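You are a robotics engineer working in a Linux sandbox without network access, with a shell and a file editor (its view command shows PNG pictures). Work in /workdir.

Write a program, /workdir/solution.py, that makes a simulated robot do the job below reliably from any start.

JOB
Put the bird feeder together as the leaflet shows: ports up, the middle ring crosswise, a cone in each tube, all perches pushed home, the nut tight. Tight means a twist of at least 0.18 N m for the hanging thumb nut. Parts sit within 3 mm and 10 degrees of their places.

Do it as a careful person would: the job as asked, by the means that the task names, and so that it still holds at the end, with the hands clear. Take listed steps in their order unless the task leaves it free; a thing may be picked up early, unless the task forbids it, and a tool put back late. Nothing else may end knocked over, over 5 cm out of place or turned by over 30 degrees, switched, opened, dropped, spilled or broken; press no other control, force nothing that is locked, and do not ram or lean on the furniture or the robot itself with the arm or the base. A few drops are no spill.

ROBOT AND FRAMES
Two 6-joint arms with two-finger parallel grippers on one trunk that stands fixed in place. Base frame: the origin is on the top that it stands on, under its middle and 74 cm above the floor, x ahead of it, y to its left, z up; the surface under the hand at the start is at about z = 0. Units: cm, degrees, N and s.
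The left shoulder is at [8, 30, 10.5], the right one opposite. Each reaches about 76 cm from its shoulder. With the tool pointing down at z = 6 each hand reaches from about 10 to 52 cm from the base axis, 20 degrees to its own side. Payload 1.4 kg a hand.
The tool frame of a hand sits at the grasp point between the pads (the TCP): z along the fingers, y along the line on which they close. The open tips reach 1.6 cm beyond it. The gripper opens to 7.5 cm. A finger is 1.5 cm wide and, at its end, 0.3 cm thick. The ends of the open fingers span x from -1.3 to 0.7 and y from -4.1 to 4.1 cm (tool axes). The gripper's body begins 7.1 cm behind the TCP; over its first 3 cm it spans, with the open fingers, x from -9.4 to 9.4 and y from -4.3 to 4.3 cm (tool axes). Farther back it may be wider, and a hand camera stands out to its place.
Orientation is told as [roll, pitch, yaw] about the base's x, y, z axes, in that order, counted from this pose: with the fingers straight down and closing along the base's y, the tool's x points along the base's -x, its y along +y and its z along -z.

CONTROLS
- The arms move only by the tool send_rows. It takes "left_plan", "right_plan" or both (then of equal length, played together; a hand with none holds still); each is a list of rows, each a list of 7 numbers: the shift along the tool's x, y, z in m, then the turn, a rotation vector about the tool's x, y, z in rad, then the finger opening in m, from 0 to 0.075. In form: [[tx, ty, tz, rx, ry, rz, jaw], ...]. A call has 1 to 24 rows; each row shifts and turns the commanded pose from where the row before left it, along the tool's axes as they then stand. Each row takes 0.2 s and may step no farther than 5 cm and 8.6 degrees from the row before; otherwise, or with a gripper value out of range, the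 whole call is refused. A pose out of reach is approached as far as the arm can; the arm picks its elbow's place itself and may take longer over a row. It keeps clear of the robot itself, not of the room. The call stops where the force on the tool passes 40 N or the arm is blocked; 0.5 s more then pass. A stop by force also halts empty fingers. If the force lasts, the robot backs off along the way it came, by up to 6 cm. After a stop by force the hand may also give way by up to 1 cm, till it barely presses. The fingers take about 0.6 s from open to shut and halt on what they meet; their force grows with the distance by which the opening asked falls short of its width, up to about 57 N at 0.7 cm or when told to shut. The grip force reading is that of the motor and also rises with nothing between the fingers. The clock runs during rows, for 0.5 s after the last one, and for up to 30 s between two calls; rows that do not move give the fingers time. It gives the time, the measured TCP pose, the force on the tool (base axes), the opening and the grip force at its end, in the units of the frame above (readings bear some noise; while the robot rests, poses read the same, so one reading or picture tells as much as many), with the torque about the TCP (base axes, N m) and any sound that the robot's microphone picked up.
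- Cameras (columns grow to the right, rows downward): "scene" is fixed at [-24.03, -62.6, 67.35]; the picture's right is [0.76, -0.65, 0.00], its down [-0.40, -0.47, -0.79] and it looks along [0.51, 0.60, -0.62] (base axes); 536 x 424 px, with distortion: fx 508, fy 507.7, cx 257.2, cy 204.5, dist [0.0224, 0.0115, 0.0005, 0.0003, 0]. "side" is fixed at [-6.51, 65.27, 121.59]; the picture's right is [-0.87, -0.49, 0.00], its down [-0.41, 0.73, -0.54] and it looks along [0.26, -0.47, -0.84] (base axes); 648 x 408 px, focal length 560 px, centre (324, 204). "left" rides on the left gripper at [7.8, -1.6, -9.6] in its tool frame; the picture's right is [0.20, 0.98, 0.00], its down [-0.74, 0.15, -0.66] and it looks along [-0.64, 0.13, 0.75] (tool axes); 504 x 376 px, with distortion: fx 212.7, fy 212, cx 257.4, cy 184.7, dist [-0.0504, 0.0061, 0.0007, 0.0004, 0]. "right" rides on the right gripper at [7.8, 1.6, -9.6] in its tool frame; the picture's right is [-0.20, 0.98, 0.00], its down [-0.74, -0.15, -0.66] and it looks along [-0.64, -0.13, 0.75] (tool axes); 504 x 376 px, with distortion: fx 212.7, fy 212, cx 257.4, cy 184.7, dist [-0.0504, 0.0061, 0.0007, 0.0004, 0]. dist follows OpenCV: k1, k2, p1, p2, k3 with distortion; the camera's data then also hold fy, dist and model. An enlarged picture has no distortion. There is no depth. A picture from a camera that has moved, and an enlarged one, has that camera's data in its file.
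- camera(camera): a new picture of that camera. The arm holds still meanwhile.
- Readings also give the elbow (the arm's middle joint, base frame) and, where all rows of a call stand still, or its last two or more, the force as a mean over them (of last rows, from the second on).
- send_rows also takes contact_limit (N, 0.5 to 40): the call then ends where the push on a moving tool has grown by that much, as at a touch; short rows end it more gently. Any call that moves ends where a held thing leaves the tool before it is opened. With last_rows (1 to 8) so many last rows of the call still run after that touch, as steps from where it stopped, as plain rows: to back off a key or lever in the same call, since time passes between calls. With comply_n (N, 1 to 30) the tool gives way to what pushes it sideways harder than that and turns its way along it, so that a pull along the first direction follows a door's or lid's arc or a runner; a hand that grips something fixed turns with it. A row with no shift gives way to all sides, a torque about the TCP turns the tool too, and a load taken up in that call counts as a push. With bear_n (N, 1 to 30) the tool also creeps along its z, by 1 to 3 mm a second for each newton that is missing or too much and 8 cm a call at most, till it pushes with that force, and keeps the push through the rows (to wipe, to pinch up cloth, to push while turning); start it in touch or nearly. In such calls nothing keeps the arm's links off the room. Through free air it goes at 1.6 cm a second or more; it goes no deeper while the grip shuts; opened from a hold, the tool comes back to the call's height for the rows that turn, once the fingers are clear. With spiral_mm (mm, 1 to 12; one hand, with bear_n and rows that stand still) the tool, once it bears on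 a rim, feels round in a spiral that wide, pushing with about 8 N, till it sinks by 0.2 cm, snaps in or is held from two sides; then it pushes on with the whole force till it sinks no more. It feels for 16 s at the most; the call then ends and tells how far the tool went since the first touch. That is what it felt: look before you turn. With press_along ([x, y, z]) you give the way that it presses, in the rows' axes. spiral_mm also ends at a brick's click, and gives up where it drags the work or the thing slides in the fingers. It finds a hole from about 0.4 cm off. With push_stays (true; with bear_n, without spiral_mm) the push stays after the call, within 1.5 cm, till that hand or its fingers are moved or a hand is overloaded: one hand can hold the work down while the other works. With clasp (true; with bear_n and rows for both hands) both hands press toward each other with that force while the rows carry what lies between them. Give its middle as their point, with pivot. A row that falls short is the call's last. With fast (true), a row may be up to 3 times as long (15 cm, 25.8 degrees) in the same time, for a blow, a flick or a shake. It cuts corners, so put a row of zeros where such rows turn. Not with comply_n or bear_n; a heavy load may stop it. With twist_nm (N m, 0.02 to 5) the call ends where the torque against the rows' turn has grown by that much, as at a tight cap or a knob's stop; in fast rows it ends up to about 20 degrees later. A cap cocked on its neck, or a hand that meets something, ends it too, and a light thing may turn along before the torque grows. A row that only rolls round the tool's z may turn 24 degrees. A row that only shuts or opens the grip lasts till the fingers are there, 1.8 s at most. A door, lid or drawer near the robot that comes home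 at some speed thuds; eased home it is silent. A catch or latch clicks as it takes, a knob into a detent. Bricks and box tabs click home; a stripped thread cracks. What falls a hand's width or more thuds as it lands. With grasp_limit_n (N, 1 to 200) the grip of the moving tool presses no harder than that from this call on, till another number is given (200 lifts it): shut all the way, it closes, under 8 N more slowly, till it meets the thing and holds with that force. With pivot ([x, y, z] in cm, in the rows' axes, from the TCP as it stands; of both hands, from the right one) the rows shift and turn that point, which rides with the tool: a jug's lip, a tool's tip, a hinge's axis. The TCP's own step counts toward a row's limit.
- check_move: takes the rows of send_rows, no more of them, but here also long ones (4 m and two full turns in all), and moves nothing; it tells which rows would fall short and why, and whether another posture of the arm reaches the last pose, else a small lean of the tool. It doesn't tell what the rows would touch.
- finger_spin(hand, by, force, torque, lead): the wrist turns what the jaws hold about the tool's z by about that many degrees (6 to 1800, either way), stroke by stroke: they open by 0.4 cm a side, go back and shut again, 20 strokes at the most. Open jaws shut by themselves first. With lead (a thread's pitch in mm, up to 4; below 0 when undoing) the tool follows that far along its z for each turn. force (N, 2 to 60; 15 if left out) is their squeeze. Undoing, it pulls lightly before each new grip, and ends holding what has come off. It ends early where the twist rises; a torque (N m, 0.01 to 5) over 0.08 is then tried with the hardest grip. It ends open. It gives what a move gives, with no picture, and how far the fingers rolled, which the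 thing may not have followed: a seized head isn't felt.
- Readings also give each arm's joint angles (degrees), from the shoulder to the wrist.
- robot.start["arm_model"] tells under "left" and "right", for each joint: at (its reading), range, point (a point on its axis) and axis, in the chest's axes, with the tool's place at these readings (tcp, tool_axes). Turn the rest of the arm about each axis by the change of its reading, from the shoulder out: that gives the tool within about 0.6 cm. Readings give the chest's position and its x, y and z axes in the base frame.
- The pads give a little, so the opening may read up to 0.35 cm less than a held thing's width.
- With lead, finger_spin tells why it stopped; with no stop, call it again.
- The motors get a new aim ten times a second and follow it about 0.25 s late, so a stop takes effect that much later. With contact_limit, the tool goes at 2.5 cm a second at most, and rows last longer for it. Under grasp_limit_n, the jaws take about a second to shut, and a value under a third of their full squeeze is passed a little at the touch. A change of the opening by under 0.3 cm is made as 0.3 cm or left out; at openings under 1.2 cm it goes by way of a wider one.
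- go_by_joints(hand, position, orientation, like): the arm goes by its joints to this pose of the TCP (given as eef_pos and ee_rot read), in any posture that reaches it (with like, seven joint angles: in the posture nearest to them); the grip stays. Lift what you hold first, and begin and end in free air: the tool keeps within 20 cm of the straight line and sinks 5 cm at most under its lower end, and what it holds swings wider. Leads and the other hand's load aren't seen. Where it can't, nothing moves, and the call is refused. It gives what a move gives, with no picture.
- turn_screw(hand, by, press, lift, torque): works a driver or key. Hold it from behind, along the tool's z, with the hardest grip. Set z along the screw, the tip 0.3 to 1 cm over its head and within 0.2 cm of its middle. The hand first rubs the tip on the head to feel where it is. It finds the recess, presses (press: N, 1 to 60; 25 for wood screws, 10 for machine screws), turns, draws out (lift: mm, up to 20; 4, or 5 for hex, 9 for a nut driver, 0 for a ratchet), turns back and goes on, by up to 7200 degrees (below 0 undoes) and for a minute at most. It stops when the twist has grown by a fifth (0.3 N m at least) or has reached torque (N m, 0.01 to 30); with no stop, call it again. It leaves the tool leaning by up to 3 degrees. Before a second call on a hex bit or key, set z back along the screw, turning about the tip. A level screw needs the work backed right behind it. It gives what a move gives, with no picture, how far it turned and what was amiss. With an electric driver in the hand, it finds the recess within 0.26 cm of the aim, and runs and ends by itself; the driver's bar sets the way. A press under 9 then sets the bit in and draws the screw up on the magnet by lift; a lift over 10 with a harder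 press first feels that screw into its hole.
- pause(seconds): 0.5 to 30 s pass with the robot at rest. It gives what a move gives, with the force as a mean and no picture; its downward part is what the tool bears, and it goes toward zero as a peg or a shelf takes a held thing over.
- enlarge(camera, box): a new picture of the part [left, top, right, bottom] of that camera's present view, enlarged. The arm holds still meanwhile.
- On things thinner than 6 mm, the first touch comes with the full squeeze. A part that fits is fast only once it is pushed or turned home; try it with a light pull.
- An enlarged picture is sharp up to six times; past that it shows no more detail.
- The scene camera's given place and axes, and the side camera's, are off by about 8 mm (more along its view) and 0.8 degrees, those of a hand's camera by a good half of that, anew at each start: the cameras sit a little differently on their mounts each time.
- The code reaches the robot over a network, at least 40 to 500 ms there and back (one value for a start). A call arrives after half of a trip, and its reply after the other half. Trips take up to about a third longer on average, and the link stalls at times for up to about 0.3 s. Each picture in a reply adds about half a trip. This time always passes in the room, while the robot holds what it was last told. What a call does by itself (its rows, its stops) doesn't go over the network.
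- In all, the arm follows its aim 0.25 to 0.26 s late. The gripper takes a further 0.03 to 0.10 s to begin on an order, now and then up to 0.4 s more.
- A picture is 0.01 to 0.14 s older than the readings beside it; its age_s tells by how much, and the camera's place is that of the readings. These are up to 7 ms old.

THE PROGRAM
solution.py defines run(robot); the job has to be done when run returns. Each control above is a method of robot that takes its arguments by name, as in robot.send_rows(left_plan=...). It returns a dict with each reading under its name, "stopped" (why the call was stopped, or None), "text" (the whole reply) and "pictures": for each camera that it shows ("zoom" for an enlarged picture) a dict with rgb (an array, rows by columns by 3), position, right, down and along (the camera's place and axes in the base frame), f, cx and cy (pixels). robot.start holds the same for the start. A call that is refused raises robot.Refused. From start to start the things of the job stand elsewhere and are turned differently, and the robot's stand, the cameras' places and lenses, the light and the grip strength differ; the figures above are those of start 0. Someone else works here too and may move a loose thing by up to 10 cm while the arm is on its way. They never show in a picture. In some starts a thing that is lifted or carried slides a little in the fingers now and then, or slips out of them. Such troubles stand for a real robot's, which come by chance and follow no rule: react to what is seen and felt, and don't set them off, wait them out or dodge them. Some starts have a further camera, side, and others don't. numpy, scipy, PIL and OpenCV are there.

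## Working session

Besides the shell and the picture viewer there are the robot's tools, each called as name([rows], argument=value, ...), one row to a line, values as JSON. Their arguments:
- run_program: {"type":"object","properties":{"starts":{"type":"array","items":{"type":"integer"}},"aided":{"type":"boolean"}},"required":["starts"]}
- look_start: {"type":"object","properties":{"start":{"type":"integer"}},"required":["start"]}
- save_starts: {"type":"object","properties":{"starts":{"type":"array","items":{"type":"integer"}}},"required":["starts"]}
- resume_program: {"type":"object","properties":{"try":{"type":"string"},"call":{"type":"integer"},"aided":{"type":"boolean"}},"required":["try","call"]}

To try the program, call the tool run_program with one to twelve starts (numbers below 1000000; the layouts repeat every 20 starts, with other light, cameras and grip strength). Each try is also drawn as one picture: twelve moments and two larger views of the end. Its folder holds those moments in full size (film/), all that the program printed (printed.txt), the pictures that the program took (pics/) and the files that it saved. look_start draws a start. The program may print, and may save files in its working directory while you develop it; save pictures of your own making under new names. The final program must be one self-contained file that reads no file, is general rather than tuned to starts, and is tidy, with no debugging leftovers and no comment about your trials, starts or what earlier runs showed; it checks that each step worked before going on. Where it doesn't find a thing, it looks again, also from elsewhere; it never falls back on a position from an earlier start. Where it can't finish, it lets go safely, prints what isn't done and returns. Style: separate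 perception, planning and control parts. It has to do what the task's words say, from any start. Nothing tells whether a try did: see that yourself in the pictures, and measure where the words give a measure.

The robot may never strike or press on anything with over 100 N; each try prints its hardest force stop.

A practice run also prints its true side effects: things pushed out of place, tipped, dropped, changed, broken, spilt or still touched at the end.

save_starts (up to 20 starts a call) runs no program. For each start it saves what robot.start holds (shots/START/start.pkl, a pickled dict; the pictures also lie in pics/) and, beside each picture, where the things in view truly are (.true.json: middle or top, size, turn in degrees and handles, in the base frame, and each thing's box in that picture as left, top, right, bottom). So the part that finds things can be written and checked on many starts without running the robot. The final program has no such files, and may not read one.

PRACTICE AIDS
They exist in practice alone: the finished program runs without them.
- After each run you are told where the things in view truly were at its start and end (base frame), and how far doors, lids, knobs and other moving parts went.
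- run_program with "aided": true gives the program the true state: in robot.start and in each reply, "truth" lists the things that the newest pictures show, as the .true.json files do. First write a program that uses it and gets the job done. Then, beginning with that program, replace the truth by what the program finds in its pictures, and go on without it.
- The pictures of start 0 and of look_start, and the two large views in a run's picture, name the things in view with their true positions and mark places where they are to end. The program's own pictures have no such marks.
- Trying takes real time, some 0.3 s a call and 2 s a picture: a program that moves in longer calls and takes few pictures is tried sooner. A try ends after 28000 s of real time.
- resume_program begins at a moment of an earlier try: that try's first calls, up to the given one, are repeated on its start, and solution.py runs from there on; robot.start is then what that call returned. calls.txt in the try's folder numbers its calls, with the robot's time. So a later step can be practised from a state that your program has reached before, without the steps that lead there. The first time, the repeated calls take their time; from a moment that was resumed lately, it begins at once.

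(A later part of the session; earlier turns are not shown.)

```bash
cd /workdir; ls; ls runs | tail -15; wc -l src/*.py; cat dev/main.py; cat dev/build.sh
```

```text
__pycache__
dev
pics
runs
shots
solution.py
src
start0
025_start53
025_start54
025_start55
026_start61
026_start62
026_start63
026_start65
026_start68
026_start69
026_start72
026_start73
026_start76
026_start77
026_start78
026_start79
    18 src/00_head.py
   165 src/10_geometry.py
    93 src/15_shapes.py
   257 src/17_parts.py
   220 src/20_camera.py
   147 src/30_fit.py
   332 src/40_find.py
   162 src/50_space.py
   290 src/55_plan.py
   264 src/60_arm.py
   320 src/70_work.py
   405 src/80_job.py
  2673 total
def probe(b):
    arm,spot,yaws,tilt=DEV.nut; tool=grasp_of(NUT,yaws[len(yaws)//3],tilt,spot)
    b.go(arm,arm.chain.reach(tool@shift(-5*Z))); arm.settle(tool); arm.set_jaw(0,grasp_limit_n=40); arm.bear_down((5,12),spot+Z)
    for k in range(14):
        print('   probe',2*k,round(heading(arm.place[:3,2]),1),arm.force,arm.torque,[(t["centre"],t["yaw"],t["tilt"]) for t in DEV.true("base")]); arm.swing(spot,-2)
    arm.bear_down((5,0),spot+Z); arm.set_jaw(opening_for(NUT)); arm.line(arm.goal@shift(-5*Z))
def main(robot):
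    global ATTEMPTS
    b=DEV.restore(robot); again=b is not None and getattr(b,'label','').startswith('trouble')
    if b is None: b=Assembly(robot); b.step=0
    steps=[(b.survey,),(b.square_up,)]+[(b.mount,*s) for s in LEAFLET]+[(b.tighten,)]
    if again and b.surveyed: b.persist(lambda:(b.free_hands(),b.square_up()))
    try:
        while b.step<min(len(steps),globals().get('LAST',99)):
            ATTEMPTS=2 if b.step==14 else 5
            b.persist(*steps[b.step]); b.step+=1; DEV.check(b,'step%d'%b.step)
        if b.step==15 and int(abs(b.arms[0].offsets[0])*1e6)%2: probe(b)
    except Trouble as t: print('!! GAVE UP',t)
    b.withdraw(); print('END step',b.step)
#!/bin/bash
# build.sh [experiment.py]: development build with logging
cd /workdir; cat src/*.py dev/devlog.py $@ > solution.py; python3 -m py_compile solution.py; date
```

```bash
cd /workdir; cat src/80_job.py
```

```text
# ======================================================================================
# The job
# ======================================================================================

ATTEMPTS = 8
MOST_STROKES = 45
TIGHT = 0.3                             # N m, well over what the nut needs
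FLEX = 0.055                            # cm for each N by which two arms bend beyond their readings


class Assembly(Bench):
    """Builds the feeder in the order of the leaflet."""

    def __init__(self, robot):
        super().__init__(robot)
        self.over_rod = False           # whether a part has come near the rod since the last was seated

    def loose(self, *kinds):
        """The loose parts of the first of these kinds of which there are any."""
        for _ in range(3):
            for kind in kinds:
                parts = [part for part in self.scene.parts if part.kind is kind]
                if parts:
                    return parts
            self.search()
        raise Trouble(f"no {kinds[0].name} to be found")

    def sight_socket(self, perch, ring, mouth, loose):
        """The socket's mouth as the perch's arm has to reckon it, and the perch's tip from there."""
        own = perch.carrier.look(np.r_[perch.points, [ring.middle]])
        other = ring.carrier.look(np.r_[perch.points, ring.surroundings(0)])
        seen_perch, seen_ring = relate(perch, ring, own, other, loose)
        if seen_perch.support < 0.7 * PERCH.proof or seen_ring.support < RING.proof:
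            raise Trouble("a perch and its ring aren't to be seen together")
        if loose:
            perch.place = seen_perch.pose
        e = inverse(seen_ring.pose @ mouth) @ seen_perch.pose; print("   rel", e[:3, 3], np.degrees(e[:2, 2]))  # DEV
        return seen_ring.pose @ mouth, (inverse(seen_ring.pose @ mouth) @ seen_perch.pose)[:3, 3]

    def press(self, perch, socket, stages):
        """Presses the perch into the socket with one (force, depth) after the other."""
        pusher, holder = perch.carrier, perch.carrier.partner
        for force, depth in stages:
            tool = socket @ shift(-(depth + FLEX * force) * Z) @ inverse(perch.pose)
            pusher.exert(-force * socket[:3, 2], socket[:3, 3])
            holder.exert(force * socket[:3, 2], socket[:3, 3])
            play({pusher: pusher.path_through([tool]), holder: [holder.q_goal]}, 1)

    def start_perch(self, perch, ring, mouth):
        """Gets the perch's tip into the socket, whose pose it returns."""
        pusher, socket = perch.carrier, ring.place @ mouth
        for attempt in range(10):
            pusher.settle(socket @ shift((0.8 if attempt else 1.3) * Z) @ inverse(perch.pose))
            socket, tip = self.sight_socket(perch, ring, mouth, True)
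            if norm(tip[:2]) < 0.3:
                pusher.settle(socket @ shift(0.3 * Z) @ inverse(perch.pose), 0.1)
                self.press(perch, socket, [(0, 0.3), (4, 0.5)])
                _, tip = self.sight_socket(perch, ring, mouth, False)
                if norm(tip[:2]) < 0.18 and tip[2] < -0.16:
                    return socket
                self.press(perch, socket, [(0, 0)])
        raise Trouble("a perch didn't find its socket")

    def measure_perch(self, ring, side):
        """How deep the perch is in its socket, as the free hand sees it; None if it isn't there."""
        arm, socket = ring.carrier.partner, ring.place @ socket_pose(side, 0)
        marks, eyes = transform(socket, np.outer((0.5, 3, 5.5), Z)), []
        blinds = [(RING.shape, ring.place), *hand_shapes(ring.carrier.place, ring.carrier.width)]

        def liking(eye):
            return 1 - 1.5 * abs(unit(eye - marks[2]) @ socket[:3, 2]) - any(norm(eye - used) < 8 for used in eyes)

        for _ in range(2):
            self.go(arm, lookout(Space(arm, self.scene), marks, (19, 27), liking, blinds), polite=False)
            view = arm.look(np.r_[ring.surroundings(0.5), [transform(socket, 7 * Z)]])
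            if depth := perch_depth(ring, side, view):
                return depth
            eyes.append(view.eye)
        return None

    def push_in(self, perch, socket, most):
        """Pushes a started perch in with up to that force and lets go of it. Returns where the hand did so."""
        pusher = perch.carrier
        with suppress(Trouble):
            self.press(perch, socket, [(0.35 * most, 0.7), (0.6 * most, 1.1), (0.8 * most, 1.4), (most, 1.5),
                                       (0.5 * most, 1.5), (3, 1.5)])
        pusher.set_jaw(opening_for(PERCH))
        self.press(perch, socket, [(0, 1.5)])
        tool = pusher.goal
        self.let_go(perch, shift(-3 * tool[:3, 2]))
        return tool

    def push_home(self, perch, ring, side, socket):
        """Pushes a started perch in, and again harder while it is seen to stand out too far."""
        pusher, before = perch.carrier, ring.kind
        tool = self.push_in(perch, socket, 25)
        self.scene.lose(perch)
        ring.kind = RINGS[RINGS.index(before) + 1]
        for most in (31, 35, 35, None):
            depth = self.measure_perch(ring, side)
            if depth is None:
                ring.kind = before
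                raise Trouble("a perch isn't in its socket")
            if depth > SOCKET_DEPTH - 0.17:
                return
            if most:
                self.go(pusher, pusher.chain.reach(tool @ shift(-3 * Z)), polite=False)
                pusher.set_jaw(opening_for(PERCH))
                pusher.settle(tool)
                self.grasp(pusher, perch)
                tool = self.push_in(perch, socket, most)
        print(f"Not done: a perch stands {10 * (SOCKET_DEPTH - depth):.0f} mm short of home.")

    def fit_perch(self, ring):
        """Fetches a perch with the other hand and pushes it home in a held ring."""
        holder, pusher = ring.carrier, ring.carrier.partner
        side = 180 if ring.kind is RING else 0
        perch = self.fetch([part for part in self.scene.parts if part.kind is PERCH], [pusher])
        if perch.pose[0, 2] > 0:
            about = shift(PERCH_LENGTH * Z) @ turn(X, 180)
            perch.pose, perch.origin = perch.pose @ about, perch.origin @ about
        holder.set_jaw(0, grasp_limit_n=200)
        place, mouth = meeting(self.scene, ring, perch, side)
        self.go(holder, holder.chain.reach(place @ inverse(ring.pose)))
        self.see_held(ring)
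        self.go(pusher, pusher.chain.reach(ring.place @ mouth @ shift(3 * Z) @ inverse(perch.pose)), polite=False)
        with pusher.backing_out():
            socket = self.start_perch(perch, ring, mouth)
        self.push_home(perch, ring, side, socket)

    def ready_ring(self):
        """A ring with both its perches."""
        if self.loose(*RINGS[::-1])[0].kind is not FULL_RING:
            self.loose(PERCH)
            ring = self.fetch(self.loose(*RINGS[::-1]), self.arms)
            while ring.kind is not FULL_RING:
                self.fit_perch(ring)

    def take_for_rod(self, kind, seat):
        """Gets such a part into a hand in a way that suits the rod; returns it and its yaw there."""
        for least in (0.35, 0, 0, 0):
            parts = self.loose(kind)
            if kind is NUT:
                self.inspect_nut(parts[0])
            ways = threading_ways(self.scene, kind, self.scene.base.place @ seat)
            print("   ways", len(ways), round(ways[0][0], 2), ways[0][1].name, round(ways[0][3]))  # DEV
            if parts[0].carrier is None:
                if choice := handiest(self.scene, parts, ways, least):
                    arm, part, part.pose, grasp, yaw = choice
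                    self.take(arm, part, part.pose @ grasp)
                    return part, yaw
                parts = [self.fetch(parts, self.arms)]
            places = (staging_place(self.scene, parts[0], arm, grasp) for _, arm, grasp, _ in ways[::8])
            place = next((place for place in places if place is not None), None)
            self.put(parts[0], spare_place(self.scene, parts[0]) if place is None else place)
        raise Trouble(f"no way to take the {kind.name} to the rod")

    def see_base(self, arm):
        base = self.scene.base
        guess = find_stack(base, [arm.look(base.surroundings(2.5))])
        if guess.support < BASE.proof:
            raise Trouble("the base isn't where it was")
        base.pose = shift(guess.pose[:3, 3] * (1, 1, 0)) @ turn(Z, heading(guess.pose[:3, 0]))

    def take_places(self, arm, tools, height):
        """Brings a hand to the first of its poses at the rod, and the other where it sees the rod from the side."""
        foot, postures = self.scene.base.place[:3, 3], [arm.chain.reach(tool) for tool in tools]
        self.make_way(arm, postures)
        self.go(arm, postures[0])

        def liking(eye):
            return (0.4 + 0.6 * abs(unit((eye - foot) * (1, 1, 0)) @ tools[0][:3, 1]) ** 2
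                    - abs(eye[2] - ROD_TOP + 4) / 60 - max(0, 20 - norm((eye - foot)[:2])) / 15)

        marks = foot + np.outer((0, height, ROD_TOP + 3), Z)
        self.go(arm.partner, lookout(Space(arm.partner, self.scene, partner=postures), marks, (20, 32), liking), False)
        self.see_base(arm.partner)

    def sight_rod(self, part, height):
        """The base's foot, by the rod at that height, as the arm that holds the part has to reckon it."""
        arm, base = part.carrier, self.scene.base
        points = np.r_[part.surroundings(0.3), transform(base.place, np.outer((height, max(height - 5, 0)), Z))]
        seen_part, seen_base = relate(part, base, arm.look(points), arm.partner.look(points), height=height)
        if seen_part.support < 0.7 * part.kind.proof or seen_base.support < BASE.proof:
            raise Trouble(f"the {part.kind.name} and the rod aren't to be seen together")
        part.place = seen_part.pose
        foot = transform(seen_base.pose, height * Z) - height * Z
        print("   rel", part.place[:3, 3] - foot, np.degrees(part.place[:2, 2]))  # DEV
        return foot

    def thread(self, part, yaw):
        """Gets the held part onto the rod's tip. Returns the base's foot as its arm reckons it."""
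        arm, foot, entry = part.carrier, self.scene.base.place[:3, 3], ROD_TOP - part.kind.bore
        for attempt in range(8):
            arm.settle(holding(part, foot + (ROD_TOP + (0.5 if attempt else 1.2)) * Z, yaw))
            foot = self.sight_rod(part, ROD_TOP)
            if attempt and norm((part.place[:3, 3] - foot)[:2]) < 0.3:
                arm.settle(holding(part, foot + (entry + 0.25) * Z, yaw), 0.1)
                arm.line(holding(part, foot + (entry - 0.8) * Z, yaw), 2)
                if arm.lag[2] > 0.3:
                    arm.bear_down((2, 0), part.middle)
                rod = self.sight_rod(part, ROD_TOP)
                if norm((part.place[:3, 3] - rod)[:2]) < 0.6 and part.place[2, 3] - foot[2] < entry - 0.3:
                    return foot
        raise Trouble(f"the {part.kind.name} didn't go over the rod")

    def feel_down(self, part, foot, heights, yaw):
        """Lowers a part from height to height; tells whether it went freely all the way."""
        for height in heights:
            part.carrier.line(holding(part, foot + height * Z, yaw), 5)
            if part.carrier.lag[2] > 0.55:
                print("   jam", height, part.carrier.lag)  # DEV
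                return False
        return True

    def lower(self, part, foot, height, yaw, firmness=1.0):
        """Brings a threaded part down over the rod's shoulder to its seat at that height."""
        arm = part.carrier
        heights = np.arange(min(ROD_SHOULDER + 0.9, part.place[2, 3] + 1), max(ROD_SHOULDER - 2.2, height + 0.8), -0.7)
        for twist in (0, 6, -6, 12, -12):
            if self.feel_down(part, foot, heights, yaw + twist):
                break
        else:
            raise Trouble(f"the {part.kind.name} sticks on the rod")
        arm.line(holding(part, foot + (height + 1.1) * Z, yaw + twist), 6)
        if part.kind is TUBE:
            foot = self.sight_rod(part, height)
        arm.line(holding(part, foot + (height + 0.7) * Z, yaw + twist), 3)
        arm.line(holding(part, foot + (height + 0.3) * Z, yaw + twist), 2)
        force = firmness * part.kind.press
        arm.exert(-min(force, 3) * Z, part.middle)
        arm.line(holding(part, foot + (height + 0.1) * Z, yaw + twist), 2)
        arm.bear_down((0.6 * force, force, 0.4 * force, 0) if force > 3 else (0,), part.middle)

    def stroke(self, arm, spot, degrees, force):
        """Bears down on the gripped nut, so that the base stays put, and turns it; tells if it got tight."""
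        arm.bear_down((0.4 * force, force), spot + Z)
        tight = arm.swing(spot, degrees, twist_nm=TIGHT)
        print("   stroke", DEV.calls, tight, arm.lag, arm.force, arm.torque, [(t["centre"], t["yaw"], t["tilt"]) for t in DEV.true("base")])  # DEV
        arm.bear_down((0.4 * force, 0), spot + Z)
        return tight

    def leave(self, part):
        """Lets go of a part on the rod, where it has yet to be seen."""
        self.let_go(part, shift(-6 * part.carrier.place[:3, 2]))
        self.scene.lose(part)

    def bring(self, kind, seat):
        """Fetches such a part and leaves it on the rod."""
        if self.scene.lost - self.unfound:
            self.search()
        if kind is FULL_RING:
            self.ready_ring()
        part, yaw = self.take_for_rod(kind, seat)
        arm, foot, height = part.carrier, self.scene.base.place[:3, 3], seat[2, 3]
        yaws = [yaw]
        if kind is NUT:
            yaws = stroke_range(self.scene, arm, angle_between(part.pose[:3, 2], -Z), (height, ROD_TOP + 2.5))
        self.take_places(arm, [holding(part, foot + z * Z, yaws[0]) for z in np.linspace(ROD_TOP + 2.5, height, 5)]
                         + [holding(part, foot + height * Z, yaw) for yaw in yaws[::-6]], height)
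        self.over_rod = True
        self.see_held(part)
        print("   palm", palm_gap(part).round(2))  # DEV
        with arm.backing_out():
            foot = self.thread(part, yaws[0])
            if kind is NUT:
                self.stroke(arm, (arm.goal @ part.pose)[:3, 3], yaws[-1] - yaws[0], 7)
            elif height < ROD_TOP - 12 and palm_gap(part) < 0.6:
                raise Trouble(f"the {kind.name} sits too deep in the hand")
            else:
                self.lower(part, foot, height, yaw)
        self.leave(part)

    def reseat(self, kind, seat, place, firmness):
        """Takes hold of a part that is on the rod but off its seat, and sets it down anew."""
        _, arm, grasp, yaw = threading_ways(self.scene, kind, self.scene.base.place @ seat)[0]
        spin = yaw - heading(place[:3, 0])
        part = Part(kind, place @ turn(Z, spin - wrapped(spin, kind.period)))
        tool = shift(place[:3, 3]) @ turn(Z, heading(part.place[:3, 0])) @ grasp
        self.take_places(arm, [tool @ shift(-5 * Z), tool], seat[2, 3])
        arm.settle(tool)
        self.grasp(arm, part)
        self.scene.parts.append(part)
        self.see_held(part)
        arm.line(shift(0.8 * Z) @ arm.goal, 3)
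        self.lower(part, self.sight_rod(part, seat[2, 3]), seat[2, 3], yaw, firmness)
        self.leave(part)

    def see_threaded(self, kind, seat):
        """The pose of such a part on the rod; None if there is none."""
        base, views = self.scene.base, []
        part = Part(kind, base.place @ seat)
        marks = np.r_[part.middle + lattice(X, Y, kind.radius, kind.radius), [part.middle + 4 * Z, base.middle]]
        for arm in self.arms:
            views += self.views_of(arm, marks, (17, 32), lambda eye: 1 - abs(unit(eye - part.middle)[2] - 0.3) / 3)
        if not views:
            raise Trouble("the rod can't be seen")
        guess = find_threaded(part, base, views)
        return guess.pose if guess.support > max(kind.proof, 0.35) else None

    def mount(self, kind, height, angle):
        """Puts such a part on the rod, unless it is there already, and sees to it that it sits right."""
        base, seat = self.scene.base, shift(height * Z) @ turn(Z, angle)
        if not self.over_rod or not self.scene.lost[pieces_of(kind)[0]] or self.see_threaded(kind, seat) is None:
            self.over_rod = False
            self.bring(kind, seat)
        for firmness in (1.4, 1.8, 2.2):
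            self.see_base(max(self.arms, key=lambda arm: norm(arm.place[:2, 3] - base.middle[:2])))
            place = self.see_threaded(kind, seat)
            print("   TRUE", [(t["name"][-5:], t["centre"], t["yaw"], t["tilt"]) for t in sorted(DEV.truth or [], key=lambda t: -t["centre"][2] - 99 * ("base" in t["name"])) if norm(t["centre"][:2] - base.middle[:2]) < 3][:3])  # DEV
            if place is None:
                break
            if is_seated(kind, inverse(base.place @ seat) @ place):
                self.scene.pile(kind, seat, np.clip(place[2, 3] - height, 0, 0.3 * (kind is TUBE)))
                self.over_rod = False
                return
            self.reseat(kind, seat, place, firmness)
        raise Trouble(f"the {kind.name} isn't on its seat")

    def tighten(self):
        """Screws the nut down, stroke by stroke, till it is tight on the washer."""
        options = [(stroke_range(self.scene, arm, tilt, (NUT_SEAT, NUT_START)), arm, tilt)
                   for arm in self.arms for tilt in (60, 52, 68)]
        yaws, arm, tilt = max(options, key=lambda option: len(option[0]))
        spot = transform(self.scene.base.place, (NUT_SEAT + NUT_START) / 2 * Z)
        print("   strokes", arm.name, tilt, yaws[0], yaws[-1])  # DEV
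        self.take_places(arm, [grasp_of(NUT, yaw, tilt, spot) for yaw in np.linspace(yaws[-1], yaws[0], 7)], NUT_SEAT)
        stops = 0
        for _ in range(MOST_STROKES):
            views = [arm.look(spot + cube(2.5, 2.5))]
            arm.swing(spot, yaws[0] - heading(arm.goal[:3, 2]))
            nut, gap = find_screwed_nut(spot, self.scene.base, views + [arm.look(spot + cube(2.5, 2.5))])
            if nut.support < NUT.proof:
                raise Trouble("the nut isn't to be seen on the rod")
            spot, down = nut.pose[:3, 3], gap < 0.3
            arm.settle(grasp_of(NUT, yaws[0], tilt, spot), 0.12)
            arm.set_jaw(0, grasp_limit_n=40)
            stops = stops + 1 if self.stroke(arm, spot, yaws[-1] - yaws[0], 12 if down else 7) else 0
            arm.set_jaw(opening_for(NUT))
            if _ % 5 == 4: DEV.check(self, "stroke%d" % _)  # DEV
            if stops > 1:
                DEV.nut = arm, spot, yaws, tilt  # DEV
                arm.line(arm.goal @ shift(-5 * Z))
                if not down:
                    raise Trouble("the nut sticks above the washer")
                return
        raise Trouble("the nut doesn't get tight")

    def free_hands(self):
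        """Sets down what the hands hold."""
        for arm in self.arms:
            part, arm.push = self.scene.held_by(arm), NO_PUSH
            if part is None or arm.width < 0.3 or arm.jaw:
                arm.set_jaw(max(arm.jaw, arm.width + 1.8))
                if part:
                    self.scene.lose(part)
            elif norm((part.middle - self.scene.base.middle)[:2]) < 1.5 and part.place[2, 3] < ROD_TOP - 0.3:
                self.leave(part)
            elif part.kind in RINGS:
                self.put(part, spare_place(self.scene, part))
            else:
                part.reset_in_hand()
                self.put(part, part.origin)
            arm.jaw = OPEN

    def persist(self, step, *arguments):
        """Does a step; after trouble it frees the hands, finds the base anew and does the step again."""
        for attempt in range(ATTEMPTS):
            try:
                if attempt and self.surveyed:
                    self.free_hands()
                    self.square_up()
                return step(*arguments)
            except Trouble as trouble:
                print("!!", DEV.calls, trouble)  # DEV
                DEV.check(self, "trouble")  # DEV
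                last = trouble
        raise last

    def withdraw(self):
        """Frees both hands and takes them clear of the feeder."""
        for _ in range(3):
            with suppress(Trouble):
                self.free_hands()
        for arm in self.arms:
            with suppress(Trouble):
                self.go(arm, arm.home)


def run(robot):
    job = Assembly(robot)
    steps = [("finding the parts", job.survey), ("finding the rod", job.square_up),
             *((f"mounting a {step[0].name}", job.mount, *step) for step in LEAFLET),
             ("tightening the nut", job.tighten)]
    try:
        while steps:
            job.persist(*steps[0][1:])
            del steps[0]
        print("The feeder is put together and its nut is tight.")
    except Trouble as trouble:
        print(f"Stopped, as {trouble}. Not done: {', '.join(step[0] for step in steps)}.")
    if job.scene:
        job.withdraw()
```

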